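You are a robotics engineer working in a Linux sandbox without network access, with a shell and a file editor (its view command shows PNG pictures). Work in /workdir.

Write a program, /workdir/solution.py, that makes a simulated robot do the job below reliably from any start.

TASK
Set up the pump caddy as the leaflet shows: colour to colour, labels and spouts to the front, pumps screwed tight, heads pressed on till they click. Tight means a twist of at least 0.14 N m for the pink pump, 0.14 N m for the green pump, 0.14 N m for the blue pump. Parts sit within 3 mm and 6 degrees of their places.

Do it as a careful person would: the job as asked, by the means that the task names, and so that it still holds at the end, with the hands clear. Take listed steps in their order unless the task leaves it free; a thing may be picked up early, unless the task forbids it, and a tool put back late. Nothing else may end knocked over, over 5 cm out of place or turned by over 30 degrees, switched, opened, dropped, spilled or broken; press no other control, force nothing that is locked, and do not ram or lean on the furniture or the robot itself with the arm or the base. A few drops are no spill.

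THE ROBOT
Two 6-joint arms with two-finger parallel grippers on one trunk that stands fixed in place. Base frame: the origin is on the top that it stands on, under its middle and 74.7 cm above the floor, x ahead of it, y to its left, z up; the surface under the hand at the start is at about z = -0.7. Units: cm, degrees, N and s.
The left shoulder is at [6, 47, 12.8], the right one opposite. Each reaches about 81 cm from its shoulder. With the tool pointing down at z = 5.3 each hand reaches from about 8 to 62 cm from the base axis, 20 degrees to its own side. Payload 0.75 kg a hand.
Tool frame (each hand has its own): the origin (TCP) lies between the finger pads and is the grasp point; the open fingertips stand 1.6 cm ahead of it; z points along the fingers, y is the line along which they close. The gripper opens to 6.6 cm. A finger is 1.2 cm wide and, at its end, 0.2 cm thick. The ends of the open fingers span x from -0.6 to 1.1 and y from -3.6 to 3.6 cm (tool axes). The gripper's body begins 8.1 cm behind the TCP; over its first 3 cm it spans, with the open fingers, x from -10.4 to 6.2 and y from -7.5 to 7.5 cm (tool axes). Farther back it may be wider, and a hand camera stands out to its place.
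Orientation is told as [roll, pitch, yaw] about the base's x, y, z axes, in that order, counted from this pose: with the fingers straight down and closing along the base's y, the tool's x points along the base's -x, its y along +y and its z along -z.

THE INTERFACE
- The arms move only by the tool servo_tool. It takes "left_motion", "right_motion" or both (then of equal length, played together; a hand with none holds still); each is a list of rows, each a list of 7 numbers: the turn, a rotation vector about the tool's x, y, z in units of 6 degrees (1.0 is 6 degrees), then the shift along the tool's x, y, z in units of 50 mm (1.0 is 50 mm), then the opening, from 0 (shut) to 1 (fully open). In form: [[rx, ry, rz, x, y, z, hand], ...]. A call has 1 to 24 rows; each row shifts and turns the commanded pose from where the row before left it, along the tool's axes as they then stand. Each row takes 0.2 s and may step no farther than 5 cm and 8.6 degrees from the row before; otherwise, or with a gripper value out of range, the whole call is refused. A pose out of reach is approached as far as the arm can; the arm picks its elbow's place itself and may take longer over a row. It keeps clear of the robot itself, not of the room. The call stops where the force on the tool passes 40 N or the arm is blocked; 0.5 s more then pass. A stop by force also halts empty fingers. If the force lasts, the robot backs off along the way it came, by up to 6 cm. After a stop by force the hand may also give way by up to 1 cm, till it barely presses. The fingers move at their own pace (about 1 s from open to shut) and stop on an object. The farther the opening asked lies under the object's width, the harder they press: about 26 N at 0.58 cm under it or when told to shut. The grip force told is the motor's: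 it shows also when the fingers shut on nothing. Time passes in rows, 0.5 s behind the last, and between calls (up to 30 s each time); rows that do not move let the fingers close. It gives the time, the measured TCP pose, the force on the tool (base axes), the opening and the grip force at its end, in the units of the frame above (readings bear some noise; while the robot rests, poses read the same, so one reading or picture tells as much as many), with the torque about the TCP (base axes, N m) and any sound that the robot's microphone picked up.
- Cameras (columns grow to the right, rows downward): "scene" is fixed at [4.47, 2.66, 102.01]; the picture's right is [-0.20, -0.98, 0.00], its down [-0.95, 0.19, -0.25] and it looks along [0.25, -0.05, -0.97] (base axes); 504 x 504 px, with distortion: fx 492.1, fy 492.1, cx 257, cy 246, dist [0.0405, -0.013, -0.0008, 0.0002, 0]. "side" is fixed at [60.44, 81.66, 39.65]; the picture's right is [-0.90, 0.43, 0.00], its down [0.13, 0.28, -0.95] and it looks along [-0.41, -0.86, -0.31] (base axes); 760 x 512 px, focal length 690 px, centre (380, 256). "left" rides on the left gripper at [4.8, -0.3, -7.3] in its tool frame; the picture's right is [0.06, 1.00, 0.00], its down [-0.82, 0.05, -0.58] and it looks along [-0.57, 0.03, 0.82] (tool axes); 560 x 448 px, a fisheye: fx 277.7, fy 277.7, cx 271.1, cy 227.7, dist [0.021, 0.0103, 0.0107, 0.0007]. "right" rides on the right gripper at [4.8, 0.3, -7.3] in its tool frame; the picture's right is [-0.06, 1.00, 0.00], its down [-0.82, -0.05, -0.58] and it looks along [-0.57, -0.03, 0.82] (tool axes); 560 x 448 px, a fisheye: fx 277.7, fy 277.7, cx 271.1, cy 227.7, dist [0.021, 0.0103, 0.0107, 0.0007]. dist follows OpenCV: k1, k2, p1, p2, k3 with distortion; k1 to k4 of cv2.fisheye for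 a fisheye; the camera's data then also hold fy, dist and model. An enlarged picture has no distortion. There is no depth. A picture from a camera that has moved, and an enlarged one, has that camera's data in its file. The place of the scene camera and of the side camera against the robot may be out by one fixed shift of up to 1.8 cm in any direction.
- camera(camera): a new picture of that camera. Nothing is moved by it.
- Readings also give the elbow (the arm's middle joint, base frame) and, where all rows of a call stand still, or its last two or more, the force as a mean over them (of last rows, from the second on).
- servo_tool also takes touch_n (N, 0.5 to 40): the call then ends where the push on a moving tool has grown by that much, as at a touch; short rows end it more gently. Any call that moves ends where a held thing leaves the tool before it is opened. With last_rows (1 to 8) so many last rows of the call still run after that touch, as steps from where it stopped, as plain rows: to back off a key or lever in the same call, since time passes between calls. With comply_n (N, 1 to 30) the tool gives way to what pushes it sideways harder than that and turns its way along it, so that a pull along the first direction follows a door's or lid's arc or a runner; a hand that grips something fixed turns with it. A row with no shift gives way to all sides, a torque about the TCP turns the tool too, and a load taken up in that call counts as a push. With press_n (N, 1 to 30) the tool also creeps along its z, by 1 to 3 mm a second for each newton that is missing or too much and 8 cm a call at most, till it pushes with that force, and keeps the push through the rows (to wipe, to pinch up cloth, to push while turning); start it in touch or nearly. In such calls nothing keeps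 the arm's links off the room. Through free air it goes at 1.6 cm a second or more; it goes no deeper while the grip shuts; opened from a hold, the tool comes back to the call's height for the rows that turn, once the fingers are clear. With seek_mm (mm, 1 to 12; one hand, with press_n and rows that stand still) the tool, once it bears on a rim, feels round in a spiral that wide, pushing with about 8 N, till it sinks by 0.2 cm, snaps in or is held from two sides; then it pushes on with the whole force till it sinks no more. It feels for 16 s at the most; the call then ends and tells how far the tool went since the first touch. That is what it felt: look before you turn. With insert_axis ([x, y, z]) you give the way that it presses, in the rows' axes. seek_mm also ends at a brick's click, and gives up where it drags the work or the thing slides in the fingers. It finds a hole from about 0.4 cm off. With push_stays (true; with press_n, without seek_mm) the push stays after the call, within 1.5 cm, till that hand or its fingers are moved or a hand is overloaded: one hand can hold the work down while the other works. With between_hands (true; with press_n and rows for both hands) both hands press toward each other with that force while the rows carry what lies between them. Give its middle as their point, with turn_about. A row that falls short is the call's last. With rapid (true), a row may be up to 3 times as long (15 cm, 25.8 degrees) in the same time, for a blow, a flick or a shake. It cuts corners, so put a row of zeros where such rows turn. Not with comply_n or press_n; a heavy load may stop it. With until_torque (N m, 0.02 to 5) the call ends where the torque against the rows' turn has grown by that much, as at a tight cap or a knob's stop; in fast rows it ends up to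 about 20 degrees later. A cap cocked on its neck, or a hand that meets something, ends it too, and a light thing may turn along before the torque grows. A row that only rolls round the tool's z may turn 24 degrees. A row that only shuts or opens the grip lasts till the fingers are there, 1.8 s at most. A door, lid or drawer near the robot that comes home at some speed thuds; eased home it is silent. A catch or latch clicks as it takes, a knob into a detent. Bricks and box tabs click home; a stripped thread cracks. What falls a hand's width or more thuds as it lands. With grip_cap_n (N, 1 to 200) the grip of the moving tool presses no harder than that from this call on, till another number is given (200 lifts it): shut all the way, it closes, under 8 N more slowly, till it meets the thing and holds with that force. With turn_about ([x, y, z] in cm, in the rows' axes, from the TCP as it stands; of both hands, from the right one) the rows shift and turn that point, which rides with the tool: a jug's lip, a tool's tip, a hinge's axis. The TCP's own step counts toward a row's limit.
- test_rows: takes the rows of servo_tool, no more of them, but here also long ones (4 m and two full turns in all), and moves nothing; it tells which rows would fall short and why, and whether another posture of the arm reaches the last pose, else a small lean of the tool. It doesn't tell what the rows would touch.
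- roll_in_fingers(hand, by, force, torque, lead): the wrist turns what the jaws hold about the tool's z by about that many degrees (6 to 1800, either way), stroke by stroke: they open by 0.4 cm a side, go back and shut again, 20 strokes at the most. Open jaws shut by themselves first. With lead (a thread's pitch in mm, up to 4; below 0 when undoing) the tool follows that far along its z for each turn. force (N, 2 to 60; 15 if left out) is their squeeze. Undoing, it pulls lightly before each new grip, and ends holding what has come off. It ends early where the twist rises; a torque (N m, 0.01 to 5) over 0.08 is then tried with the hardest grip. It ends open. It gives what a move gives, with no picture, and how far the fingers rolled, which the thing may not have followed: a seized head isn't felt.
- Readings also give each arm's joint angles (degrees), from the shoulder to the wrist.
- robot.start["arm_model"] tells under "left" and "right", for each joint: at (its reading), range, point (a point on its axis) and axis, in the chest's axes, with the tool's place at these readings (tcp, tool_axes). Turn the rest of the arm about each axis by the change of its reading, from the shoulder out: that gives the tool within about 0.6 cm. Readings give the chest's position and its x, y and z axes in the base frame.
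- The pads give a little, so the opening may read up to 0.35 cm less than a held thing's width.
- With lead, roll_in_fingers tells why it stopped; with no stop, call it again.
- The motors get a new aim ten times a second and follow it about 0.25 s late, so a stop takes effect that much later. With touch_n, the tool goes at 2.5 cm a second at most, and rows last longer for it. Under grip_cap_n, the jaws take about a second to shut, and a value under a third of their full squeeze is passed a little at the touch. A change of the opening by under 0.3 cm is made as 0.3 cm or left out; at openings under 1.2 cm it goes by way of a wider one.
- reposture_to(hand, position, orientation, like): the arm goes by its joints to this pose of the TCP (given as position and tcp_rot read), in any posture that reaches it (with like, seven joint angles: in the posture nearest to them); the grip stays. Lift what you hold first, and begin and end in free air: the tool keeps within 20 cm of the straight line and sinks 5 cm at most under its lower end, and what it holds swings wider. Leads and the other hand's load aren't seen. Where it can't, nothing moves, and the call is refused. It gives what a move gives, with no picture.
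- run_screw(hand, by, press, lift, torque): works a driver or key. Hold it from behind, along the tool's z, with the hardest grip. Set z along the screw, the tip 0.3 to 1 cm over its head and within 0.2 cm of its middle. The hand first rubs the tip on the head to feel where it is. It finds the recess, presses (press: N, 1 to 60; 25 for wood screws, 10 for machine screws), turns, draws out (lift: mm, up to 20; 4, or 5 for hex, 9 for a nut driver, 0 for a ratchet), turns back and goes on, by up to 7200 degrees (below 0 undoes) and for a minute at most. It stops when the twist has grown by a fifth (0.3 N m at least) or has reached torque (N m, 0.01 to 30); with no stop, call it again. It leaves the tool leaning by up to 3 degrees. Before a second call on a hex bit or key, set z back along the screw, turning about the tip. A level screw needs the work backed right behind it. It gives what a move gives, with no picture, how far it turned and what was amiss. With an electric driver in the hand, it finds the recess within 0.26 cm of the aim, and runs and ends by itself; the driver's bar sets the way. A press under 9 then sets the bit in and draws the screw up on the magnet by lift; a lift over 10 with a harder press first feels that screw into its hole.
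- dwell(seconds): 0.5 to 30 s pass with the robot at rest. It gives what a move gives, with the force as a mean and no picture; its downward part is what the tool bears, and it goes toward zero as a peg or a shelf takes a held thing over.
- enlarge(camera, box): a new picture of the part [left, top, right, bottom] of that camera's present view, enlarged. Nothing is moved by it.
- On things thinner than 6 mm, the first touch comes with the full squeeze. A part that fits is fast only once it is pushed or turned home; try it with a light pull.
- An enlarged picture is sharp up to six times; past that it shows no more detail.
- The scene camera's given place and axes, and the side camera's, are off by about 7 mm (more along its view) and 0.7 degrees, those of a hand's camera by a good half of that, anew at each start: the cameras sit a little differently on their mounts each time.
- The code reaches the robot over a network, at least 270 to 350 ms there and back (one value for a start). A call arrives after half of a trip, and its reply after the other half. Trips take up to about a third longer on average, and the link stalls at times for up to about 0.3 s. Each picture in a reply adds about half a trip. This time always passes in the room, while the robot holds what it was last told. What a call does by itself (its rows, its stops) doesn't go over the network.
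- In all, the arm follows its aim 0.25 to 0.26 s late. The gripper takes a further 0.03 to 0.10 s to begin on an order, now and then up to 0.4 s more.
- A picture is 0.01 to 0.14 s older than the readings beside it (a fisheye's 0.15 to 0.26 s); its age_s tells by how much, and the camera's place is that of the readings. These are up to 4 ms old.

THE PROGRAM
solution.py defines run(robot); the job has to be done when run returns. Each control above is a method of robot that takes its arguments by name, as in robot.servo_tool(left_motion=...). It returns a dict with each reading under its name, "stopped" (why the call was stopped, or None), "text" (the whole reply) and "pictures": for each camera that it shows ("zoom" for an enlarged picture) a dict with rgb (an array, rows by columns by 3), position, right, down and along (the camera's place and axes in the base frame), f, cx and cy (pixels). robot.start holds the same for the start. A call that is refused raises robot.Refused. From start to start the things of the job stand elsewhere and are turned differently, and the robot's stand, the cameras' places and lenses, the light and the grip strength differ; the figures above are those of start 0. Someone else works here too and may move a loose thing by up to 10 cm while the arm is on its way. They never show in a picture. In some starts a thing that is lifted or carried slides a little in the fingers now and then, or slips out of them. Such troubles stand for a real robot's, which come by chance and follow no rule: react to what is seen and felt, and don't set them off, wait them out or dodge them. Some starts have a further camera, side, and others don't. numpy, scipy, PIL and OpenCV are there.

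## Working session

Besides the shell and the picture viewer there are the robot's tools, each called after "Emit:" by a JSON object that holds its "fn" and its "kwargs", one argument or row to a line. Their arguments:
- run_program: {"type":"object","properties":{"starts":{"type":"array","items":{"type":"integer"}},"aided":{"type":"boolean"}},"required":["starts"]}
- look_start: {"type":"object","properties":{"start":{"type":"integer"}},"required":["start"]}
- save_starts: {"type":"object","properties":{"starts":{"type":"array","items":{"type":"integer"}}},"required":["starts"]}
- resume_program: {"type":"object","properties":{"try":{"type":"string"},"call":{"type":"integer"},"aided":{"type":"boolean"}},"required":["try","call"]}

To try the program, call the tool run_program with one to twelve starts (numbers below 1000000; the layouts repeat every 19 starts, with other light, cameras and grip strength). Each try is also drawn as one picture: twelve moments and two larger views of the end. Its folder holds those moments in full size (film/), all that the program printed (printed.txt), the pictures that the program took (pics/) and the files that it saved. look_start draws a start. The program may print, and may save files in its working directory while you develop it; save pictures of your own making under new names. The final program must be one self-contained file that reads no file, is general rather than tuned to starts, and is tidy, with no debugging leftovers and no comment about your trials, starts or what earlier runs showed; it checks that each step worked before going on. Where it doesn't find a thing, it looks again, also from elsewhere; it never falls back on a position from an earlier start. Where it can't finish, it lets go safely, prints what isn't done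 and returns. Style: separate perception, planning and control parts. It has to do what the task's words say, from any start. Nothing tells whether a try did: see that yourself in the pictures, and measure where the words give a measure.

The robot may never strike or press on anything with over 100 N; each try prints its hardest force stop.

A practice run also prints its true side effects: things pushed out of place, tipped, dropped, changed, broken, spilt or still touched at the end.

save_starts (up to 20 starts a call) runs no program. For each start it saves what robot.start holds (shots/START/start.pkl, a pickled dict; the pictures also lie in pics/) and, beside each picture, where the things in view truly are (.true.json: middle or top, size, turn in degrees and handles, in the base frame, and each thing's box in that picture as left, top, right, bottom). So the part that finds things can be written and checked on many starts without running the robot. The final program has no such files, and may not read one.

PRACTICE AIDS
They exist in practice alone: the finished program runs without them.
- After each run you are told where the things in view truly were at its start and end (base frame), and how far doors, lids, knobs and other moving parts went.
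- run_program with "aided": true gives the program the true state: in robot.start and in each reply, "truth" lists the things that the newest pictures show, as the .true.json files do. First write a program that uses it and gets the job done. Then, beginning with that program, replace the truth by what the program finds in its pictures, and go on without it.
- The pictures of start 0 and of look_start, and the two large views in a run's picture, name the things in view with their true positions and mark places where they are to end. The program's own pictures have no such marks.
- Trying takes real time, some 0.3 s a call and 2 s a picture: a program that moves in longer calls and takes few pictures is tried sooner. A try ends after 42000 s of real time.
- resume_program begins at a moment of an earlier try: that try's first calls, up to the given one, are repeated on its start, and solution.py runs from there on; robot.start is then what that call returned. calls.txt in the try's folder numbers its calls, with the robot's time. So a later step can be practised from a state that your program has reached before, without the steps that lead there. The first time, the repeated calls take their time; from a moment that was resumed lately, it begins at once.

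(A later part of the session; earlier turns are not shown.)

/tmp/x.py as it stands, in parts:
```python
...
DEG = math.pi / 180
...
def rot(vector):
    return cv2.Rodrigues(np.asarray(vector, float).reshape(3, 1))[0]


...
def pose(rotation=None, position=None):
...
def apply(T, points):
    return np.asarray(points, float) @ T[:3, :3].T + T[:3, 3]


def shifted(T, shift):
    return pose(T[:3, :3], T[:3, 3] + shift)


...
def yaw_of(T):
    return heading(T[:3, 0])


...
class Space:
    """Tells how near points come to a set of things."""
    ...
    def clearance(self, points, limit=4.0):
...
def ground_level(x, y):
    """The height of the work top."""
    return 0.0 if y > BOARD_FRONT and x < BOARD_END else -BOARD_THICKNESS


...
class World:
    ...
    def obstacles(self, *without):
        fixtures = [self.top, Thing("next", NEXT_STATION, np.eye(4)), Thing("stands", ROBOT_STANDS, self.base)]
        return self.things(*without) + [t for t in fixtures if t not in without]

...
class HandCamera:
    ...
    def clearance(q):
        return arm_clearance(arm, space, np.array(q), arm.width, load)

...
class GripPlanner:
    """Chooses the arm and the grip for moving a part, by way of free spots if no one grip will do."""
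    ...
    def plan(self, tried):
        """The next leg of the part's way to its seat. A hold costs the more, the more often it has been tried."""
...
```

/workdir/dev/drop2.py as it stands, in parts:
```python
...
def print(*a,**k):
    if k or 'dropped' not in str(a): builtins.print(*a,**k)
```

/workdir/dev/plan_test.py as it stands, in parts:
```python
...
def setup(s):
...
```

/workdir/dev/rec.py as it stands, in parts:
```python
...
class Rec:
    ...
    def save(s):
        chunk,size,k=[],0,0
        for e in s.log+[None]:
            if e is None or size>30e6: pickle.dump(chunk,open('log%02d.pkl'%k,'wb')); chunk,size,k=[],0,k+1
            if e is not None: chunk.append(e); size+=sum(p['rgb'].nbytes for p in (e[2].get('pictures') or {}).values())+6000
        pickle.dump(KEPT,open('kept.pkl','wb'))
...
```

```bash
cd /workdir && grep -nE "LEG|TROUBLE|gripped|inserted" runs/036_start441/log.txt | tail -22 | cut -c1-200; cat src/50_planning.py
```

```text
560:[495 954] LEG pink head right lean 0 at [ 0.00  0.00  1.75] cost 5.22 False [ 12.52  16.00   0.00]
565:[498 975] TROUBLE pink head the pink head is not where it was
654:[516 1021] TROUBLE pink head no arm can bring the pink head to its place
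737:[534 1101] TROUBLE pink head no arm can bring the pink head to its place
821:[552 1181] TROUBLE pink head no arm can bring the pink head to its place
822:[555 1216] LEG green head right lean -15 at [ 0.00  0.00  1.75] cost 1.29 True [-0.02  2.68 12.37]
830:[563 1231] gripped green head 2.35 31.3
854:[583 1262] inserted green head True False [-0.06  2.61 12.91]
862:[593 1285] gripped green head 2.35 30.4
884:[614 1317] gripped green head 2.35 31.2
894:[622 1329] LEG blue head right lean 0 at [ 0.00  0.00  1.75] cost 0.47 True [  7.20   2.67  12.38]
902:[631 1351] gripped blue head 2.35 30.9
925:[647 1374] inserted blue head True False [  7.17   2.60  12.90]
934:[655 1391] gripped blue head 2.35 31.2
952:[672 1417] LEG pink head right lean -30 at [ 0.00  0.00  1.75] cost 9.57 False [18.26 -0.29  0.00]
960:[681 1467] gripped pink head 2.35 31.4
976:[696 1491] LEG pink head right lean -15 at [ 0.00  0.00  1.75] cost 5.69 False [  0.48  16.00   0.00]
984:[704 1522] gripped pink head 2.35 30.2
1001:[724 1558] LEG pink head left lean -15 at [ 0.00  0.00  1.75] cost 0.68 True [-7.07  2.65 12.46]
1009:[736 1588] gripped pink head 2.32 31.2
1031:[757 1624] inserted pink head True False [-7.24  2.63 12.95]
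1039:[767 1644] gripped pink head 2.35 31.7


# ======================================================================================
# Planning
# ======================================================================================

FINGER_SKIN = np.vstack([Solid(FINGER_WEDGE).skin(0.5), Solid(FINGER_KNUCKLE).skin(1.2)])
BODY_SKIN = np.vstack([solid.skin(1.8) for solid in HAND_BODY.solids])
FOREARM_RADIUS = 4.0
SAFE_LEVEL = COLLAR_SEAT + HEAD_SEAT + HEAD_HEIGHT + 2.5
PARKED = np.array([-24.0, -25.0, 105.0, 0.0, 100.0, -24.0])  # each arm beside its own shoulder, out of the view


def is_parked(arm):
    return abs(arm.q - PARKED).max() < 8


def finger_points(opening):
    one = FINGER_SKIN + [0, opening / 2, 0]
    return np.vstack([one, one * [1, -1, 1]])


def strain(q):
    """How awkward a posture is for precise work; infinite where the arm should not go."""
    if q is None or not (abs(q[0]) < 120 and -95 < q[1] < 66 and 25 < q[2] < 165 and abs(q[3]) < 150
                         and 14 < q[4] < 123 and abs(q[5]) < 168):
        return math.inf
    return (max(0, 55 - q[2]) / 25) ** 2 + (max(0, 40 - q[4]) / 25) ** 2 + (q[3] / 110) ** 2 + 0.4 * (q[5] / 165) ** 4


def arm_clearance(arm, space, q, opening, load=None):
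    """How near the hand, its load (points in the tool's frame) and the forearm come to things."""
    tool = arm.tool_at(q)
    points = [finger_points(opening), BODY_SKIN] + ([load] if load is not None else [])
    joints = apply(arm.calibration.base, arm.kinematics.chain(q)[1][[2, 4]])
    return min(space.clearance(apply(tool, np.vstack(points))),
               space.clearance(np.linspace(*joints, 9), 4.0 + FOREARM_RADIUS) - FOREARM_RADIUS)


def stride(arm, start, end):
    """About how far the hand's outer parts move between two postures."""
    poses = [arm.kinematics.forward(q) for q in np.linspace(start, end, 5)]
    twists = np.array([twist_between(a, b) for a, b in zip(poses, poses[1:])])
    return np.linalg.norm(twists[:, :3], axis=1).sum(), np.linalg.norm(twists[:, 3:], axis=1).sum()


def raised(arm, q, level):
    """The posture with the tool no lower than the level, drawn towards the shoulder if need be."""
    tool = arm.tool_at(q)
    if tool[2, 3] > level - 0.5:
        return q
    inward = unit((arm.shoulder - tool[:3, 3]) * [1, 1, 0])
    for pull in range(0, 21, 2):
        higher = arm.solve(shifted(tool, Z * (level - tool[2, 3]) + inward * pull))
        if strain(higher) < math.inf:
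            return higher
    return None


def ways_up(arm, q, level):
    """Ways from a posture up to a level: straight up, or else first a step aside."""
    yield [q, raised(arm, q, level)]
    tool = arm.tool_at(q)
    inward = unit((arm.shoulder - tool[:3, 3]) * [1, 1, 0])
    for distance, turn in itertools.product((7, 13), (0, 45, -45, 80, -80, 110, -110)):
        aside = arm.solve(shifted(tool, rot(Z * turn * DEG) @ inward * distance))
        if strain(aside) < math.inf:
            yield [q, aside, raised(arm, aside, level)]


def ways_across(arm, start, end):
    """Ways between two postures: direct, or else in a bow away from the robot's middle."""
    yield [start, end]
    tool, ahead = arm.tool_at((start + end) / 2), arm.calibration.base[:3, 0]
    for distance in (6, 14, 24):
        middle = arm.solve(shifted(tool, ahead * distance))
        if strain(middle) < math.inf:
            yield [start, middle, end]


def plan_route(arm, world, goal, margin=2.0):
    """Postures between which the joints can move evenly to the goal without touching anything, or None."""
    space = Space(world.obstacles(arm.held))
    load = apply(arm.hold, arm.held.shape.skin) if arm.held else None

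    @functools.lru_cache(maxsize=None)
    def clearance(q):
        return arm_clearance(arm, space, np.array(q), arm.width, load)

    ends = [(arm.tool_at(q)[:3, 3], clearance(tuple(q))) for q in (arm.q, goal)]

    def free(route, margin, tight_spots):
        if any(q is None for q in route):
            return False
        for start, end in zip(route, route[1:]):
            shift, turn = stride(arm, start, end)
            for q in np.linspace(start, end, 2 + int((shift + 12 * turn) / 1.5)):
                here = arm.tool_at(q)[:3, 3]
                needed = min([margin] + [gap for point, gap in tight_spots if np.linalg.norm(here - point) < 12])
                if clearance(tuple(q)) < needed:
                    return False
        return True

    # A load is carried low, so that it cannot fall far. Else the hand goes over the tallest part, wherever that is.
    far = np.linalg.norm((ends[0][0] - ends[1][0])[:2]) > 9
    levels = np.arange(min(point[2] for point, _ in ends), 42, 1.5 if arm.held else 3.0)
    if far and (not arm.held or any(part.pose is None for part in world.parts)):
        points = finger_points(arm.width) if load is None else load
        high = SAFE_LEVEL - min((points @ arm.tool_at(q)[2, :3]).min() for q in (arm.q, goal))
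        levels = np.r_[np.arange(high, 42, 3.0), levels[levels < high][::-1]]
    for needed, slack, count in ((margin, 0.15, 1), (margin, 0.15, None), (0.55 * margin, 0.4, None)):
        tight_spots = [(point, gap - slack) for point, gap in ends]
        for level in levels:
            up, down = (next((way for way in itertools.islice(ways_up(arm, q, level), count)
                              if free(way, needed, tight_spots)), None) for q in (arm.q, goal))
            if not (up and down):
                continue
            for across in itertools.islice(ways_across(arm, up[-1], down[-1]), None if far else 1):
                if free(across, needed, [] if far and arm.held else tight_spots):
                    route = up + across + down[::-1]
                    return [q for last, q in zip(route, route[1:]) if q is not last]
    return None


Leg = collections.namedtuple("Leg", "arm grip start end cost final")  # an arm takes a part at `start` to `end`


def opening_for(part, grip):
    return min(grip.width + part.spare, FULL_OPENING)


def backed(tool, distance):
    return tool @ pose(position=-Z * distance)


def stand_off(arm, tool, distance):
    """The tool drawn back along its fingers; near the end of the arm's reach also leant towards the shoulder."""
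    axis = unit(np.cross(Z, arm.shoulder - tool[:3, 3]))
    for lean in (0, 2, 4, 6, 8):
        leant = nudged(backed(tool, distance), np.r_[0, 0, 0, axis * lean * DEG])
        q = arm.solve(leant)
        if q is not None and q[2] > 36:
            break
    return leant


class GripPlanner:
    """Chooses the arm and the grip for moving a part, by way of free spots if no one grip will do."""

    RELAY_COST, RETRY_COST, SPOTS = 2.5, 0.4, 10

    def __init__(self, arms, world, part):
        self.world, self.part = world, part
        self.space = Space(world.obstacles(part))
        self.holds = list(itertools.product(arms, [grip for grip in part.grips if grip.pinch or self.fits(grip)]))
        self.known_costs = {}

    def fits(self, grip):
        """Whether the open hand slides over the part to this grip without meeting it."""
        own = Space([self.part.at(np.eye(4))])
        points = np.vstack([finger_points(opening_for(self.part, grip)), BODY_SKIN])
        return all(own.clearance(apply(backed(grip.tool, back), points)) > 0.2 for back in (0, 1.5, 3))

    def cost_at(self, arm, grip, place):
        """What it costs to take or leave the part at this pose; infinite if that cannot be done."""
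        tool = place @ grip.tool
        if tool[2, 2] > -0.2:
            return math.inf
        key = (arm.side, *np.round(tool[:3].ravel() + 1e-6, 2))
        if key not in self.known_costs:
            self.known_costs[key] = self.tool_cost(arm, tool, opening_for(self.part, grip), self.part.lift(place))
        return self.known_costs[key]

    def tool_cost(self, arm, tool, opening, lift):
        postures = []
        for T in (tool, backed(tool, self.part.approach), shifted(tool, Z * lift)):
            postures.append(arm.solve(T))
            if strain(postures[-1]) == math.inf or abs(postures[-1] - postures[0]).max() > 45:
                return math.inf
        tips = self.space.clearance(apply(tool, finger_points(opening)), 1.0)
        body = min(self.space.clearance(apply(tool, BODY_SKIN), 2.0),
                   arm_clearance(arm, self.space, postures[1], opening) + 0.4)
        if tips < 0.1 or body < 0.35:
            return math.inf
        return 0.5 * (strain(postures[0]) + max(map(strain, postures))) + max(0, 0.5 - tips) + max(0, 2 - body)

    def options(self, place):
        """For each hold its least cost at this pose, and how the part is thought turned for that."""
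        ways = [place @ pose(rot(Z * turn)) for turn in self.part.turns]
        costs = np.array([[self.cost_at(arm, grip, way) for way in ways] for arm, grip in self.holds])
        return costs.min(1), [ways[k] for k in costs.argmin(1)]

    def spots(self, up):
        """Resting poses on the roomiest parts of the work top, each with what it costs."""
        part, space = self.part, Space(self.world.obstacles(self.part, self.world.top))
        found = []
        for x, y in itertools.product(np.arange(-26, 20, 5), (-16.0, -5.0, 1.0, 7.0, 12.0, 16.0)):
            places = []
            for yaw in np.arange(0, part.FULL_TURN, 30 * DEG) if self.world.surface(x, y) <= 0 else ():
                place = part.resting(up, yaw, x, y, ground_level(x, y))
                points = apply(place, part.shape.skin)
                from_trunk = np.linalg.norm(points[:, :2] - self.world.base[:2, 3], axis=1).min() - 9
                room = min(space.clearance(points), from_trunk)
                if room > 2.0 and abs(points[:, 1] - BOARD_FRONT).min() > 1.0:
                    way = sum(np.linalg.norm((place - end)[:2, 3]) for end in (part.pose, part.seat))
                    places.append((0.3 * (4 - room) + 0.015 * way, place))
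            if places:
                found.append(places)
        return sum(sorted(found, key=lambda places: min(cost for cost, _ in places))[:self.SPOTS], [])

    def has_route(self, leg):
        arm, part = copy.copy(leg.arm), self.part
        arm.q, goal = (arm.solve(shifted(place @ leg.grip.tool, Z * part.lift(place)))
                       for place in (leg.start, leg.end))
        arm.held, arm.hold, arm.width = part, inverse(leg.grip.tool), leg.grip.width
        return plan_route(arm, self.world, goal) is not None

    def plan(self, tried):
        """The next leg of the part's way to its seat. A hold costs the more, the more often it has been tried."""
        part = self.part
        grip_costs = np.array([grip.cost for _, grip in self.holds])
        takes, starts = self.options(part.pose)
        takes = takes + [self.RETRY_COST * tried.get(hold, 0) for hold in self.holds]
        leaves, ends = self.options(part.seat)
        leaves = leaves + grip_costs
        goals = [(leaves if part.ready_to_seat else leaves + math.inf, ends)]
        for up in part.rests():
            if (takes + goals[0][0]).min() < takes.min() + leaves.min() + self.RELAY_COST:
                break
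            known = np.min([leaves] + [costs for costs, _ in goals], axis=0)
            spots = [(extra, *self.options(place)) for extra, place in self.spots(up)]
            for _ in range(2):
                onward = [self.RELAY_COST + extra + (costs + known).min() for extra, costs, _ in spots]
                arrivals = [costs + 0.3 * grip_costs + more for (_, costs, _), more in zip(spots, onward)]
                known = np.min([known] + arrivals, axis=0)
            goals += [(costs, ways) for costs, (_, _, ways) in zip(arrivals, spots)]
            if min((takes + costs).min() for costs, _ in goals) < 12:
                break
        legs = [Leg(*self.holds[k], starts[k], ways[k], takes[k] + costs[k], ways is ends)
                for costs, ways in goals for k in np.flatnonzero(takes + costs < math.inf)]
        blocked = collections.Counter()
        for leg in sorted(legs, key=lambda leg: leg.cost):
            trip = (leg.arm, *np.round(apply(leg.end, part.middle)[:2]))
            if blocked[trip] < 3 and self.has_route(leg):
                return leg
            blocked[trip] += 1
        raise Trouble(f"no arm can bring the {part.name} to its place")


def plan_on_seat(arms, world, part, grips, rolled=None):
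    """The arm and the grip for working on a part in its seat; if `rolled` is given, with the wrist turned so far."""
    space, options = Space(world.obstacles(part, part.host)), []
    for arm, grip in itertools.product(arms, grips):
        tool = part.pose @ grip.tool
        postures = [arm.solve(tool), arm.solve(stand_off(arm, tool, part.approach))]
        cost = sum(map(strain, postures)) / 2 + grip.cost + 0.3 * is_parked(arm)
        if cost < math.inf:
            room = min(arm_clearance(arm, space, q, opening_for(part, grip)) for q in postures)
            cost += 0 if rolled is None else abs(postures[0] @ arm.kinematics.roll - rolled) / 30
            options += [(cost + max(0, 1 - room), arm, grip)] if room > 0.1 else []
    if not options:
        raise Trouble(f"no arm gets at the {part.name} in its place")
    return min(options, key=lambda option: option[0])[1:]


def far_seats_first(parts):
    """An order in which the hand need not reach over the parts that it has already put in."""
    source = np.mean([part.last_seen for part in parts], axis=0)
    return sorted(parts, key=lambda part: -np.linalg.norm(part.seat[:3, 3] - source))


def aimed_view(arm, target, azimuth, slope, distance):
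    """The tool's pose from which the hand camera looks at a point from that bearing and slope (0: from above)."""
    outward = np.array([math.cos(azimuth), math.sin(azimuth), 0])
    eye = target + distance * (outward * math.sin(slope) + Z * math.cos(slope))
    lean = slope - 25 * DEG
    along = -Z * math.cos(lean) - outward * math.sin(lean)
    closing = np.cross(outward, Z)
    R = np.c_[np.cross(closing, along), closing, along]
    return pose(R, eye - R @ arm.calibration.mount[:3, 3])


View = collections.namedtuple("View", "cost arm posture eye")


def plan_views(arms, world, target, slopes, distance, margin=2.5):
    """The views that the hand cameras can get of a point, from these slopes in degrees."""
    space, views = Space(world.obstacles()), []
    for arm, azimuth, slope in itertools.product(arms, np.arange(0, 360, 20) * DEG, slopes):
        tool = aimed_view(arm, target, azimuth, slope * DEG, distance)
        q = arm.solve(tool)
        if strain(q) < math.inf and arm_clearance(arm, space, q, FULL_OPENING) > margin:
            views.append(View(strain(q) + 0.6 * is_parked(arm), arm, q, apply(tool, arm.calibration.mount[:3, 3])))
    return views


def best_view(views, gain, taken):
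    """The view that gains most, away from those already taken; None if there is none worth taking."""
    gains = [(gain(view.eye), view)
             for view in views if all(np.linalg.norm(view.eye - other.eye) > 7 for other in taken)]
    worth = [(gained - 0.3 * view.cost, view) for gained, view in gains if gained > 0.5]
    return max(worth, key=lambda option: option[0])[1] if worth else None
```

```bash
cd /workdir && ls runs/036_start441 | head -30; ls runs/036_start441/film; ls runs/036_start441/pics | grep -E "^5(0|1)" 
```

```text
calls.txt
film
film.png
kept.pkl
log.txt
log00.pkl
log01.pkl
log02.pkl
log03.pkl
log04.pkl
log05.pkl
pics
printed.txt
solution.py
00_0s.png
01_45s.png
02_101s.png
03_161s.png
04_260s.png
05_406s.png
06_628s.png
07_781s.png
08_974s.png
09_1133s.png
10_1347s.png
11_1685s.png
510_right.json
510_right.png
519_right.json
519_right.png
```

View /workdir/runs/036_start441/film/09_1133s.png

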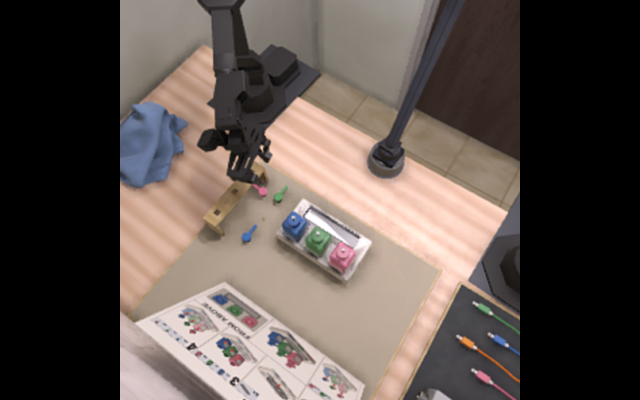

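```bash
cd /workdir && cat src/25_parts.py
```

```text
class Space:
    """Tells how near points come to a set of things."""

    def __init__(self, things):
        placed = [(solid, thing.pose) for thing in things for solid in thing.shape.solids]
        self.middles = np.array([apply(T, solid.middle) for solid, T in placed])
        self.radii = np.array([solid.radius for solid, _ in placed])
        self.normals = [solid.normals @ T[:3, :3].T for solid, T in placed]
        self.offsets = [solid.offsets + normals @ T[:3, 3] for (solid, T), normals in zip(placed, self.normals)]

    def clearance(self, points, limit=4.0):
        bounds = cdist(self.middles, points) - self.radii[:, None]
        for k in np.flatnonzero(bounds.min(1) < limit):
            near = points[bounds[k] < limit]
            if len(near):
                limit = min(limit, (near @ self.normals[k].T - self.offsets[k]).max(1).min())
        return limit


class Grip:
    """A way to hold a part: `tool` is the tool's pose in the part's frame."""

    def __init__(self, point, closing_deg, lean_deg, pad, width, cost=0.0):
        """The pad point (in the tool's frame) lies on the part's point; the fingers lean about their closing line."""
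        closing = rot(Z * closing_deg * DEG) @ Y
        along = rot(closing * lean_deg * DEG) @ -Z
        R = np.c_[np.cross(closing, along), closing, along]
        self.tool, self.point = pose(R, point - R @ pad), np.asarray(point, float)
        self.lean, self.width = lean_deg, width
        self.pinch = width < 0.5  # on a wall so thin that the opening does not tell whether it is held
        self.cost = cost + (lean_deg / 35) ** 2 * (1.0 if lean_deg < 0 else 1.5)


class Part(Thing):
    """One of the things to be put together. `pose` is None until it has been found."""

    kind = None
    FULL_TURN = 2 * math.pi
    period = FULL_TURN  # turned about its own axis by this, its outline is the same; 0 if round
    turns = (0.0,)  # turns about its own axis that make no difference to the job
    ups = (Z,)  # which of its own directions mostly point up when it lies loose
    flanks = ()  # which ones may point up when it is laid down on the way to being set upright
    mass = 0.02  # kg
    spare = 1.6  # how much wider than the part the fingers open to take it
    approach = 5.0  # the straight stretch along the fingers before a grip and after letting go
    gates = ()  # the heights over its seat at which it has to find its way into an opening, the highest first
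    lead_in = 0.65  # how far it is lowered past a gate to tell that it is in
    proud = 0.0  # how high over its seat it stands until it is screwed or pressed home
    clings = False  # whether it is apt to stay on a finger that has let go of it
    play = 0.12  # how far from where its seat is thought to be it can sit
    turn_allowed = 4.5 * DEG  # how far from the front it may seem to be turned
    seating_force = 6.0  # N
    grips = ()

    def __init__(self, colour, shape, seat, host):
        super().__init__(f"{colour} {self.kind}" if colour else self.kind, shape, None)
        self.colour = colour
        self.own_seat, self.host = seat, host  # its place in the frame of the thing that takes it
        self.guest = None  # the part that it takes in turn
        self.seated = False  # whether the last look showed it in its seat
        self.caught = False  # whether a thread or a catch holds it there
        self.fastened = not self.proud
        self.last_seen = np.zeros(3)
        self.body = [s for s in shape.solids if s.edge == colour or not colour]
        corners = np.vstack([s.vertices for s in self.body])
        self.middle = (corners.min(0) + corners.max(0)) / 2

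    @property
    def seat(self):
        return self.host.pose @ self.own_seat

    @property
    def hosts(self):
        """The things that bear it, from its own host down to the caddy."""
        return [self.host] + (self.host.hosts if isinstance(self.host, Part) else [])

    @property
    def upright(self):
        return tilt_of(self.pose) < 25 * DEG

    @property
    def all_ups(self):
        """Directions of its own, evenly spread, that stand for all the ways in which it can lie askew."""
        return [rot(Z * turn) @ rot(X * tilt) @ Z for tilt in np.linspace(0, math.pi, 9)
                for count in [max(1, round(2.5 * self.period * math.sin(tilt)))]
                for turn in np.linspace(0, self.period, count, endpoint=False)]

    @property
    def host_in_place(self):
        return all(host.seated for host in self.hosts[:-1])

    @property
    def ready_to_seat(self):
        return True

    @property
    def done(self):
        return self.seated and self.fastened and self.faces_front

    @property
    def faces_front(self):
        yaw = yaw_of(inverse(self.seat) @ self.pose)
        return not self.period or min(abs(wrap(yaw - turn)) for turn in self.turns) < self.turn_allowed

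    @property
    def turned_to_fit(self):
        return self.faces_front

    def steady(self, place):
        """Whether it can stay in this pose without leaning on something."""
        return True

    def shows_to(self, eye, others):
        """How well a camera there would see whether it sits right, from 0 to 1."""
        return 1.0

    def over_seat(self, place, within=1.5):
        return self.host_in_place and place is not None and np.linalg.norm(place[:2, 3] - self.seat[:2, 3]) < within

    def note(self, place):
        """Takes in a measured pose. In its seat the part stands upright, within its play."""
        self.pose, self.last_seen = place, apply(place, self.middle)
        self.seated = (self.over_seat(place, 0.2 + self.play) and self.ready_to_seat and self.turned_to_fit
                       and tilt_of(place) < 5 * DEG and -0.4 < self.height_over_seat < 0.3 + 1.3 * self.proud)
        if self.seated:
            least, most = [-self.play, -self.play, 0], [self.play, self.play, 2 * self.proud]
            offset = np.clip((place - self.seat)[:3, 3], least, most)
            self.pose = level_pose(*self.seat[:3, 3] + offset, yaw_of(place))
        elif not self.over_seat(place):
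            self.caught, self.fastened = False, not self.proud

    @property
    def height_over_seat(self):
        """Of its highest point."""
        return apply(self.pose, self.shape.vertices)[:, 2].max() - apply(self.seat, self.shape.vertices)[:, 2].max()

    def lose(self):
        if self.pose is not None:
            self.last_seen = apply(self.pose, self.middle)
        self.pose, self.seated = None, False

    def resting(self, up, yaw, x, y, ground):
        """The pose in which it rests on the ground with its middle over (x, y)."""
        R = rot(Z * yaw) @ rot_between(up, Z)
        middle = R @ self.middle
        return pose(R, [x - middle[0], y - middle[1], ground - (self.shape.vertices @ R[2]).min()])

    def rests(self):
        """Which of its own directions may point up when it is put down on the way, the preferred one first."""
        return [Z] + ([] if self.upright else sorted(self.flanks, key=lambda up: -up @ self.pose[2, :3])[:2])

    def lift(self, place):
        """How far it is to be drawn straight up from this pose."""
        return 2.0 + (self.gates[0] if self.over_seat(place) else 0.0)


class Trough(Part):
    kind, period, turns, gates = "trough", math.pi, (0.0, math.pi), (CADDY_SIZE[2] - SLOT_FLOOR,)
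    grips = [Grip([x, side * (TROUGH_SIZE[1] - width) / 2, TROUGH_SIZE[2]], 0, lean, [0.3, 0, 1.0], width,
                  cost + abs(x + 2.5) / 5)
             for side, width, cost, xs in ((0, TROUGH_SIZE[1], 0.0, (-2.5, 0.0, 2.5)),
                                           (0, TROUGH_SIZE[1], 3.0, (-6.0, 6.0)),
                                           (1, TROUGH_WALL, 4.0, (-2.5,)), (-1, TROUGH_WALL, 4.0, (-2.5,)))
             for x in xs for lean in (0, -15, -30, -45, 15, 30)]

    def __init__(self, caddy):
        super().__init__(None, trough_shape(), level_pose(0, SLOT_Y, SLOT_FLOOR), caddy)

    def steady(self, place):
        return abs(place[2, :3]).max() > math.cos(16 * DEG)


class Bottle(Part):
    kind, period, ups, gates = "bottle", math.pi / 2, (Z, Y), (CADDY_SIZE[2] - POCKET_FLOOR,)
    flanks, mass, approach, seating_force = (X, Y, -X, -Y), 0.2, 6.5, 10.0
    grips = [Grip([0, 0, height], closing, lean, [0.2, 0, FINGERTIP - depth], BOTTLE_WIDTH, cost)
             for height, depth, cost, leans in ((7.4, 1.0, 0.0, (0, -15, -30, -45, 15, 30)),
                                                (5.8, 0.4, 0.5, (-45, -60, -75, 45, 60)),
                                                (4.8, 0.5, 0.0, (-90, 90)),
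                                                (2.8, 0.4, 1.0, (-90, 90, -115, 115, -135, 135)),
                                                (5.5, -0.4, 2.0, (-60, -90, 60, 90)),
                                                (4.5, -1.35, 6.0, (-90, 90)))
             for closing in (0, 90, 180, 270) for lean in leans]

    def __init__(self, colour, caddy, x):
        super().__init__(colour, bottle_shape(colour), level_pose(x, POCKET_Y, POCKET_FLOOR), caddy)
        self.forget_label()

    @property
    def ready_to_seat(self):
        return self.label_known

    def shows_to(self, eye, others):
        """Counts the sides that may bear the label."""
        sides = [0] if self.label_known else np.flatnonzero(self.sides >= min(0, self.sides.max()))
        normals = np.array([self.pose[:3, :3] @ rot(Z * side * math.pi / 2) @ -Y for side in sides])
        points = apply(self.pose, LABEL_HEIGHT * Z) + normals * BOTTLE_WIDTH / 2
        return (ramp((unit(eye - points) * normals).sum(1), 0.3, 0.5) * ~hidden(eye, points, others)).sum()

    def note(self, place):
        super().note(place)
        self.reshape()

    def lose(self):
        super().lose()
        self.forget_label()

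    def reshape(self):
        """Out of its seat, its shape includes the parts that are fast on it."""
        fast = [] if self.seated or self.guest is None else [self.guest.caught, self.guest.guest.caught]
        self.shape = bottle_shape(self.colour, self.label_known, sum(fast))

    def forget_label(self):
        self.label_known = False
        self.sides = np.zeros(4)  # for each side, from the front round to the right: above 0 a label, below 0 plain
        self.reshape()

    def note_sides(self, verdicts):
        """Takes in what a picture showed of its sides, and turns the pose's front to the label once that is sure."""
        self.sides = self.sides + verdicts
        best, second = np.argsort(-self.sides, kind="stable")[:2]
        self.label_known = self.sides[best] > max(0, self.sides[second]) or self.sides[best] == 0 > self.sides[second]
        if self.label_known:
            self.pose, self.sides = self.pose @ pose(rot(Z * best * math.pi / 2)), np.roll(self.sides, -best)
        self.note(self.pose)


class Pump(Part):
    kind, period, turns, ups = "pump", 0.0, np.arange(24) * 15 * DEG, (Z, unit([0, 1, 0.17]))
    gates = (TUBE_LENGTH + BOTTLE_HEIGHT - COLLAR_SEAT, BOTTLE_HEIGHT - COLLAR_SEAT)
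    flanks, lead_in, proud, play, clings = ups[1:], 0.52, 0.75, 0.25, True
    grips = [Grip([0, 0, 1.15 if lean else 1.0], 0, lean, [0.25 if lean else 0.0, 0, 1.0], 2 * COLLAR_RADIUS)
             for lean in (0, -15, -30, -45, -60, -85, 15, 30, 45, 60, 85)]
    twisting_grips = [Grip([0, 0, 1.0], closing, 0, [0, 0, 1.0], 2 * COLLAR_RADIUS) for closing in range(0, 360, 10)]

    def __init__(self, colour, bottle):
        super().__init__(colour, pump_shape(colour), level_pose(0, 0, COLLAR_SEAT), bottle)
        bottle.guest = self
        self.twist = 0.0  # N m, as read when it was last turned

    def resting(self, up, yaw, x, y, ground):
        """Upright, it hangs in the rack."""
        return level_pose(x, y, RACK_HEIGHT, yaw) if up[2] == 1 else super().resting(up, yaw, x, y, ground)

    def rests(self):
        return super().rests()[1:]

    def lift(self, place):
        return super().lift(place) if self.over_seat(place) or tilt_of(place) > 25 * DEG else TUBE_LENGTH + 1.5


class Head(Part):
    kind, gates, spare, approach = "head", (STEM_TOP - HEAD_SEAT,), 1.2, 4.5
    lead_in, proud, play, turn_allowed, seating_force = 0.47, 0.4, 0.25, 3.5 * DEG, 10.0
    grips = [Grip([0, 0, 1.75], side + off, lean, [0.2, 0, 0.8], 2 * HEAD_RADIUS, (off / 40) ** 2)
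             for side in (90, 270) for off in (0, -18, 18, -35, 35) for lean in (0, -15, -30, -45, 15, 30, 45)]
    pressing_grips = [Grip([0, 0, 1.75], side + off, lean, [0.2, 0, 0.8], 2 * HEAD_RADIUS,
                           cost + (off / 40) ** 2 + abs(lean) / 3)
                      for side, cost in ((90, 0.4), (270, 0.0))
                      for off in (0, -18, 18, -35, 35) for lean in (0, -8, 8, -15, 15)]

    def __init__(self, colour, pump):
        super().__init__(colour, head_shape(colour), level_pose(0, 0, HEAD_SEAT), pump)
        pump.guest = self

    @property
    def seat(self):
        """The spout points to the caddy's front, however the pump is turned."""
        return pose(self.hosts[-1].pose[:3, :3], apply(self.host.pose, self.own_seat[:3, 3]))

    @property
    def turned_to_fit(self):
        return True

    def turn_told_by(self, points):
        return (points[:, 1] < -2.0).sum() >= 7

    def shows_to(self, eye, others):
        """Its turn shows by both of its ends, and they do not stand out against a thing of their own colour."""
        spout = box_corners((-0.7, 0.7), (-2.5, -3.4, -SPOUT_REACH), (1.75,))
        rim = np.array([rot(Z * angle) @ [1.5, 0, 1.85] for angle in np.linspace(0, math.pi, 5)])
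        return 1.0 - max(hidden(eye, apply(self.pose, end), others, colour=self.colour).mean() for end in (spout, rim))


def ground_level(x, y):
    """The height of the work top."""
    return 0.0 if y > BOARD_FRONT and x < BOARD_END else -BOARD_THICKNESS


def in_work_area(x, y):
    return abs(x) < 52 and -34 < y < LEAFLET_FOOT


class World:
    """What is known about the work place. `base` is the pose of the robot's base frame in it."""

    def __init__(self, order, base):
        self.base = base
        self.caddy = Thing("caddy", caddy_shape(order), np.eye(4))
        self.leaflet = Thing("leaflet", leaflet_shape(), np.eye(4))
        self.top = Thing("top", WORK_TOP, np.eye(4))
        self.rack = None
        self.trough = Trough(self.caddy)
        self.bottles = [Bottle(colour, self.caddy, k * POCKET_PITCH) for colour, k in zip(order, (-1, 0, 1))]
        self.pumps = [Pump(bottle.colour, bottle) for bottle in self.bottles]
        self.heads = [Head(pump.colour, pump) for pump in self.pumps]
        self.steps = [[self.trough], self.bottles, self.pumps, self.heads]
        self.parts = sum(self.steps, [])

    def add_rack(self):
        """The rack stands under the pumps that hang in it."""
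        points = np.array([p.pose[:2, 3] for p in self.pumps if p.pose is not None and p.upright and not p.seated])
        if len(points) > 1:
            a, b = max(itertools.combinations(points, 2), key=lambda ends: np.linalg.norm(ends[0] - ends[1]))
            place = level_pose(*(a + b) / 2, 0, heading(b - a) - math.pi / 2)
            self.rack = Thing("rack", rack_shape(), place)

    def move_caddy(self, place):
        for part in [part for part in self.parts if part.over_seat(part.pose)]:
            part.pose = place @ inverse(self.caddy.pose) @ part.pose
            part.last_seen = apply(part.pose, part.middle)
        self.caddy.pose = place

    def things(self, *without):
        """The things on the work top whose poses are known; a bottle out of its seat stands for what is fast on it."""
        parts = [part for part in self.parts if part.pose is not None and (part.host_in_place or not part.caught)]
        return [t for t in (self.caddy, self.leaflet, self.rack, *parts) if t is not None and t not in without]

    def obstacles(self, *without):
        fixtures = [self.top, Thing("next", NEXT_STATION, np.eye(4)), Thing("stands", ROBOT_STANDS, self.base)]
        return self.things(*without) + [t for t in fixtures if t not in without]

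    def surface(self, x, y):
        """The height of the caddy or else of the work top."""
        on_caddy = np.all(abs(apply(inverse(self.caddy.pose), [x, y, 0])) < CADDY_SIZE / 2)
        return CADDY_SIZE[2] if on_caddy else ground_level(x, y)

    def in_caddy_body(self, points, depth=0.7):
        """Which points lie that deep in the caddy itself, not in one of its hollows."""
        x, y, z = apply(inverse(self.caddy.pose), points).T

        def within(middle_x, middle_y, size, grown):
            return (abs(x - middle_x) < size[0] / 2 + grown) & (abs(y - middle_y) < size[1] / 2 + grown)

        pockets = np.any([within(k * POCKET_PITCH, POCKET_Y, [POCKET_WIDTH] * 2, depth) for k in (-1, 0, 1)], axis=0)
        surface = np.select([pockets, within(0, SLOT_Y, SLOT_SIZE, depth)], [POCKET_FLOOR, SLOT_FLOOR], CADDY_SIZE[2])
        return within(0, 0, CADDY_SIZE, -depth) & (z < surface - depth)

    def bears(self, part, place):
        """Whether a part can rest in a pose: not sunk into the top or the caddy, and steady or leaning on something."""
        points = apply(place, part.shape.skin)
        lowest, grounds = points[:, 2].min(), [ground_level(x, y) for x, y, _ in points]
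        if lowest < min(grounds) - 0.5 or self.in_caddy_body(points).any():
            return False
        return (lowest < max(grounds) + 0.6 and part.steady(place)
                or Space(self.obstacles(part, self.top)).clearance(points) < 0.5)
```

View /workdir/runs/036_start446/film.png

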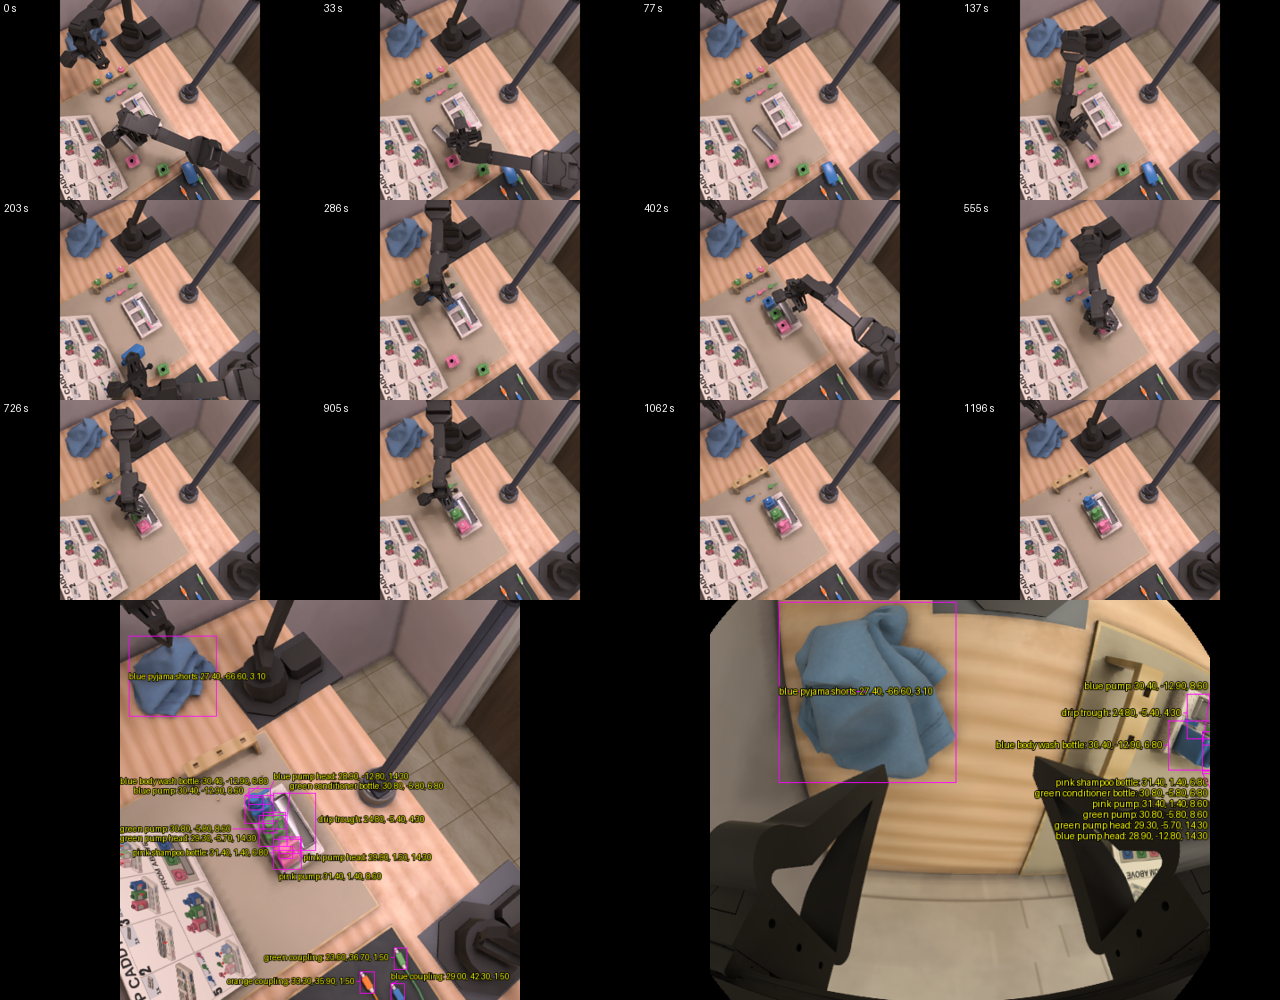

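```bash
cd /workdir && python3 -c "
from PIL import Image
import glob
fs=sorted(glob.glob('runs/036_start446/film/*.png'))
print(fs)
ims=[Image.open(fs[k]).crop((380,290,520,400)).resize((560,440),Image.LANCZOS) for k in (0,2,5,11)]
o=Image.new('RGB',(1120,880))
for k,i in enumerate(ims): o.paste(i,((k%2)*560,(k//2)*440))
o.save('v/a.png')
"; grep -nE "LEG|TROUBLE|gripped" runs/036_start446/log.txt | head -12 | cut -c1-160; ls runs | awk -F'start' '{ if ($2 % 19 == 9) print $0 }'
```

```text
['runs/036_start446/film/00_0s.png', 'runs/036_start446/film/01_33s.png', 'runs/036_start446/film/02_77s.png', 'runs/036_start446/film/03_137s.png', 'runs/036_start446/film/04_203s.png', 'runs/036_start446/film/05_286s.png', 'runs/036_start446/film/06_402s.png', 'runs/036_start446/film/07_555s.png', 'runs/036_start446/film/08_726s.png', 'runs/036_start446/film/09_905s.png', 'runs/036_start446/film/10_1062s.png', 'runs/036_start446/film/11_1196s.png']
84:[54 120] LEG trough right lean -15 at [-2.50  0.00  2.00] cost 0.40 True [ 0.00 -3.43  2.60]
92:[65 143] gripped trough 3.73 25.8
120:[85 170] LEG blue bottle left lean -60 at [ 0.00  0.00  5.80] cost 5.12 False [  4.00  16.00   0.00]
128:[94 195] gripped blue bottle 4.7 25.5
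150:[119 243] LEG blue bottle right lean 0 at [ 0.00  0.00  7.40] cost 0.06 True [ 7.20  2.65  0.80]
158:[126 259] gripped blue bottle 4.7 25.4
185:[147 297] LEG green bottle left lean -15 at [ 0.00  0.00  7.40] cost 0.32 True [ 0.00  2.65  0.80]
193:[155 315] gripped green bottle 4.7 25.7
220:[173 345] LEG pink bottle left lean 0 at [ 0.00  0.00  7.40] cost 0.30 True [-7.20  2.65  0.80]
228:[181 365] gripped pink bottle 4.7 25.0
263:[203 402] LEG pink pump right lean -15 at [ 0.00  0.00  1.15] cost 0.35 True [-7.23  2.66 10.05]
272:[214 426] gripped pink pump 3.1 25.9
007_start9
017_start47
022_start199
024_start218
025_start389
029_start427
030_start427
036_start446
```

View /workdir/v/a.png

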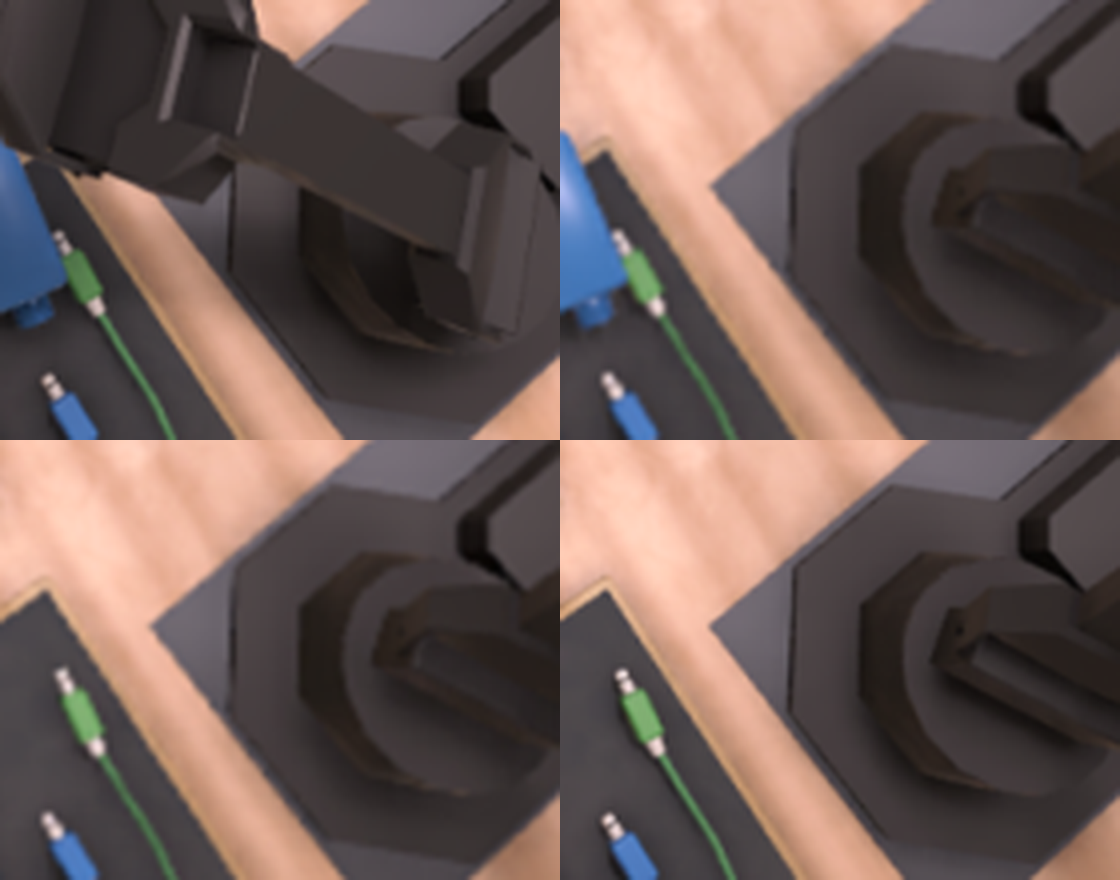

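```bash
cd /workdir && cat dev/t27.py; sed -n 1,225p src/20_models.py | grep -nE "HEAD|SPOUT|def head_shape|def rack_shape|RACK" ; sed -n '/^def head_shape/,/^def /p;/^def rack_shape/,/^def /p' src/20_models.py
```

```text
# random dropped poses: does the planner find a way?
from plan_test import *
kind,seed,N=sys.argv[1],int(sys.argv[2]),int(sys.argv[3]); rng=np.random.default_rng(seed); fails=0
for n in range(N):
    s=rng.integers(19); W,arms=setup(s)
    step={'t':0,'b':1,'e':1,'p':2,'h':3,'u':3}[kind]
    for q in sum(W.steps[:step],[]): q.pose=q.seat; q.seated=True
    p=W.steps[step][rng.integers(len(W.steps[step]))]
    for q in W.steps[step]:
        if q is not p and (q.seat[0,3]>p.seat[0,3])==(step==1): q.pose=q.seat; q.seated=True
    sp=Space(W.obstacles(p))
    while 1:
        x,y=(rng.uniform(-42,18),rng.uniform(-18,22)) if step<2 else (rng.uniform(-15,28),rng.uniform(-10,16))
        up={'t':Z,'b':Y,'e':unit([1,1,0]),'p':p.ups[-1],'h':p.flanks[rng.integers(2)] if kind=='h' else 0,'u':-Z}[kind]
        p.pose=p.resting(up,rng.uniform(0,6.3),x,y,ground_level(x,y))
        if sp.clearance(apply(p.pose,p.shape.skin))>-0.05: break
    txt='L%d %s (%.0f,%.0f) yaw %.0f: '%(s,p.name,x,y,heading(p.pose[:3,2 if kind in 'bep' else 1])/DEG); t0=time.time()
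    for k in range(5):
        p.label_known=p.upright
        try: leg=GripPlanner(arms,W,p).plan({})
        except Trouble as t: txt+='FAIL'; fails+=1; break
        txt+='%s%d@%.1f/%.1f%s'%(leg.arm.side[0].upper(),leg.grip.lean,leg.grip.point[2],leg.cost,'' if leg.final else '>(%d,%d)'%tuple(leg.end[:2,3])); p.pose=leg.end
        if leg.final: break
    if 'FAIL' in txt or k>1 or len(sys.argv)>4: print(txt,'%.0fs'%(time.time()-t0),flush=True)
print('fails',fails,'of',N)
18:HEAD_RADIUS, HEAD_HEIGHT, SPOUT_REACH = 1.25, 2.3, 4.22
19:COLLAR_SEAT, HEAD_SEAT = 9.25, 2.3  # heights of a collar on its bottle and of a head on its collar
20:RACK_LENGTH, RACK_HEIGHT = 20.5, 8.45
137:    toppings = [(pump_shape(colour), COLLAR_SEAT), (head_shape(colour), COLLAR_SEAT + HEAD_SEAT)][:topped]
155:def head_shape(colour):
156:    disc = lathe((0.94, 1.04), (HEAD_RADIUS, 1.6), (HEAD_RADIUS, 2.07), (1.05, HEAD_HEIGHT))
158:                  Solid(block([-0.42, -SPOUT_REACH, 1.33], [0.42, 0, 2.15], 0.27, 0.27, 0.27), colour)])
179:def rack_shape():
181:    across, end = (-2.05, 2.05), RACK_LENGTH / 2
182:    return box_shape((across, (-end, end), (RACK_HEIGHT - 0.85, RACK_HEIGHT)),
183:                     *[(across, (way * end, way * (end - 0.87)), (0, RACK_HEIGHT)) for way in (-1, 1)])
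def head_shape(colour):
    disc = lathe((0.94, 1.04), (HEAD_RADIUS, 1.6), (HEAD_RADIUS, 2.07), (1.05, HEAD_HEIGHT))
    return Shape([Solid(disc, colour), Solid(lathe((0.94, 0), (0.94, 1.04)), colour),
                  Solid(block([-0.42, -SPOUT_REACH, 1.33], [0.42, 0, 2.15], 0.27, 0.27, 0.27), colour)])


def trough_shape():
def rack_shape():
    """The pumps' rack: a bench along its frame's y."""
    across, end = (-2.05, 2.05), RACK_LENGTH / 2
    return box_shape((across, (-end, end), (RACK_HEIGHT - 0.85, RACK_HEIGHT)),
                     *[(across, (way * end, way * (end - 0.87)), (0, RACK_HEIGHT)) for way in (-1, 1)])


WORK_TOP = box_shape(((-90, 90), (-60, 60), (-9, -BOARD_THICKNESS)), ((-90, BOARD_END), (BOARD_FRONT, 43), (-9, 0)))
NEXT_STATION = box_shape(((-85, -37), (14.5, 45), (0, 8.5)), ((-85, -54), (8, 45), (0, 12)),  # its two devices
                         ((-85, -34), (26, 45), (0, 27)), ((-85, -37), (BOARD_FRONT, 15), (0, 1.5)))  # leaflet, tubes
ROBOT_STANDS = box_shape(((-6.5, 6.5), (-6.5, 6.5), (-2, 6)), ((-4, 4), (-4, 4), (0, 90)),
                         *[box for y in (-47, 47) for box in (((-20, 20), (y - 13, y + 13), (-2, 2)),
                                                              ((-12, 13), (y - 7, y + 7), (0, 16)))])

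# The hand's body in the tool's frame: the fingers' rail, the two cameras and the wrist.
HAND_BODY = box_shape(((-3, 3), (-7.5, 7.5), (-11.1, -7.5)), ((-10.4, -3), (-2.6, 2.6), (-15, -8.6)),
                      ((3, 6.2), (-1.5, 1.5), (-10, -7.0)), ((-3, 3), (-3.5, 3.5), (-22, -11.1)))

# One finger in the tool's frame, with its pad at y = 0: a wedge on a wider knuckle.
FINGER_WEDGE = np.vstack([box_corners((-0.154, 0.752), (0.012, 0.256), (FINGERTIP,)),
                          box_corners((-1.689, 1.666), (0.411, 2.271), (-3.0,))])
FINGER_KNUCKLE = np.vstack([box_corners((-1.75, 1.65), (0.42, 2.3), (-3.0,)),
                            box_corners((-2.5, 2.4), (0.6, 3.6), (-4.8, -7.5))])


@functools.lru_cache(maxsize=None)
def fingers_shape(opening):
```

```bash
cd /workdir/dev && cat > t60.py <<'EOF'
# "someone moved it" poses: does the planner find a way (others of the step done first if need be)?
from plan_test import *
kind,seed,N=sys.argv[1],int(sys.argv[2]),int(sys.argv[3]); rng=np.random.default_rng(seed); fails=0; late=0
def chain(arms,W,p):
    txt=''
    for k in range(5):
        if isinstance(p,Bottle): p.label_known=p.upright
        try: leg=GripPlanner(arms,W,p).plan({})
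        except Trouble as t: return txt+'FAIL'
        txt+='%s%d@%.1f/%.1f%s'%(leg.arm.side[0].upper(),leg.grip.lean,leg.grip.point[2],leg.cost,'' if leg.final else '>(%d,%d)'%tuple(leg.end[:2,3])); p.pose=leg.end
        if leg.final: return txt
    return txt+'FAIL'
for n in range(N):
    s=rng.integers(19); W,arms=setup(s)
    step={'t':0,'b':1,'h':3}[kind]
    for q in sum(W.steps[:step],[]): q.pose=q.seat; q.seated=True
    p=W.steps[step][rng.integers(len(W.steps[step]))]
    sp=Space(W.obstacles(p,W.top)); P0=p.pose.copy()
    while 1:
        d,a,t=rng.uniform(3,10),rng.uniform(0,6.3),rng.uniform(-40,40)*DEG
        P=shifted(P0,d*np.array([math.cos(a),math.sin(a),0])); P[:3,:3]=rot(Z*t)@P[:3,:3]
        P[2,3]+=ground_level(*P[:2,3])-ground_level(*P0[:2,3])
        pts=apply(P,p.shape.skin)
        if min(sp.clearance(pts+Z*h) for h in (0,3,6,9))>0.4: break
    p.pose=P; t0=time.time()
    txt='L%d %s (%.0f,%.0f) yaw %.0f: '%(s,p.name,*P[:2,3],yaw_of(P)/DEG)+chain(arms,W,p)
    if 'FAIL' in txt:
        for q in W.steps[step]:
            if q is not p: q.pose=q.seat; q.seated=True
        p.pose=P; t2=chain(arms,W,p); txt+=' | later: '+t2
        fails+='FAIL' in t2; late+='FAIL' not in t2
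        near=min((Space([o]).clearance(np.vstack([pts+Z*h for h in (0,3,6)])),o.name) for o in W.obstacles(p,W.top))
        print(txt,'near %.1f %s'%near,'%.0fs'%(time.time()-t0),flush=True)
print(kind,'fails',fails,'late',late,'of',N)
EOF
(timeout 560 python3 t60.py h 1 80 > /tmp/h.txt 2>&1 &) ; timeout 560 python3 t60.py t 1 60; cat /tmp/h.txt
```

```text
t fails 0 late 0 of 60
L8 green head (15,5) yaw -4: FAIL | later: R15@1.8/2.2 near 2.2 caddy 20s
```

```bash
cd /workdir/dev && timeout 560 python3 t60.py b 1 50; cat /tmp/h.txt
```

```text
b fails 0 late 0 of 50
L8 green head (15,5) yaw -4: FAIL | later: R15@1.8/2.2 near 2.2 caddy 20s
L18 pink head (22,-0) yaw 11: FAIL | later: FAIL near 0.5 rack 43s
```

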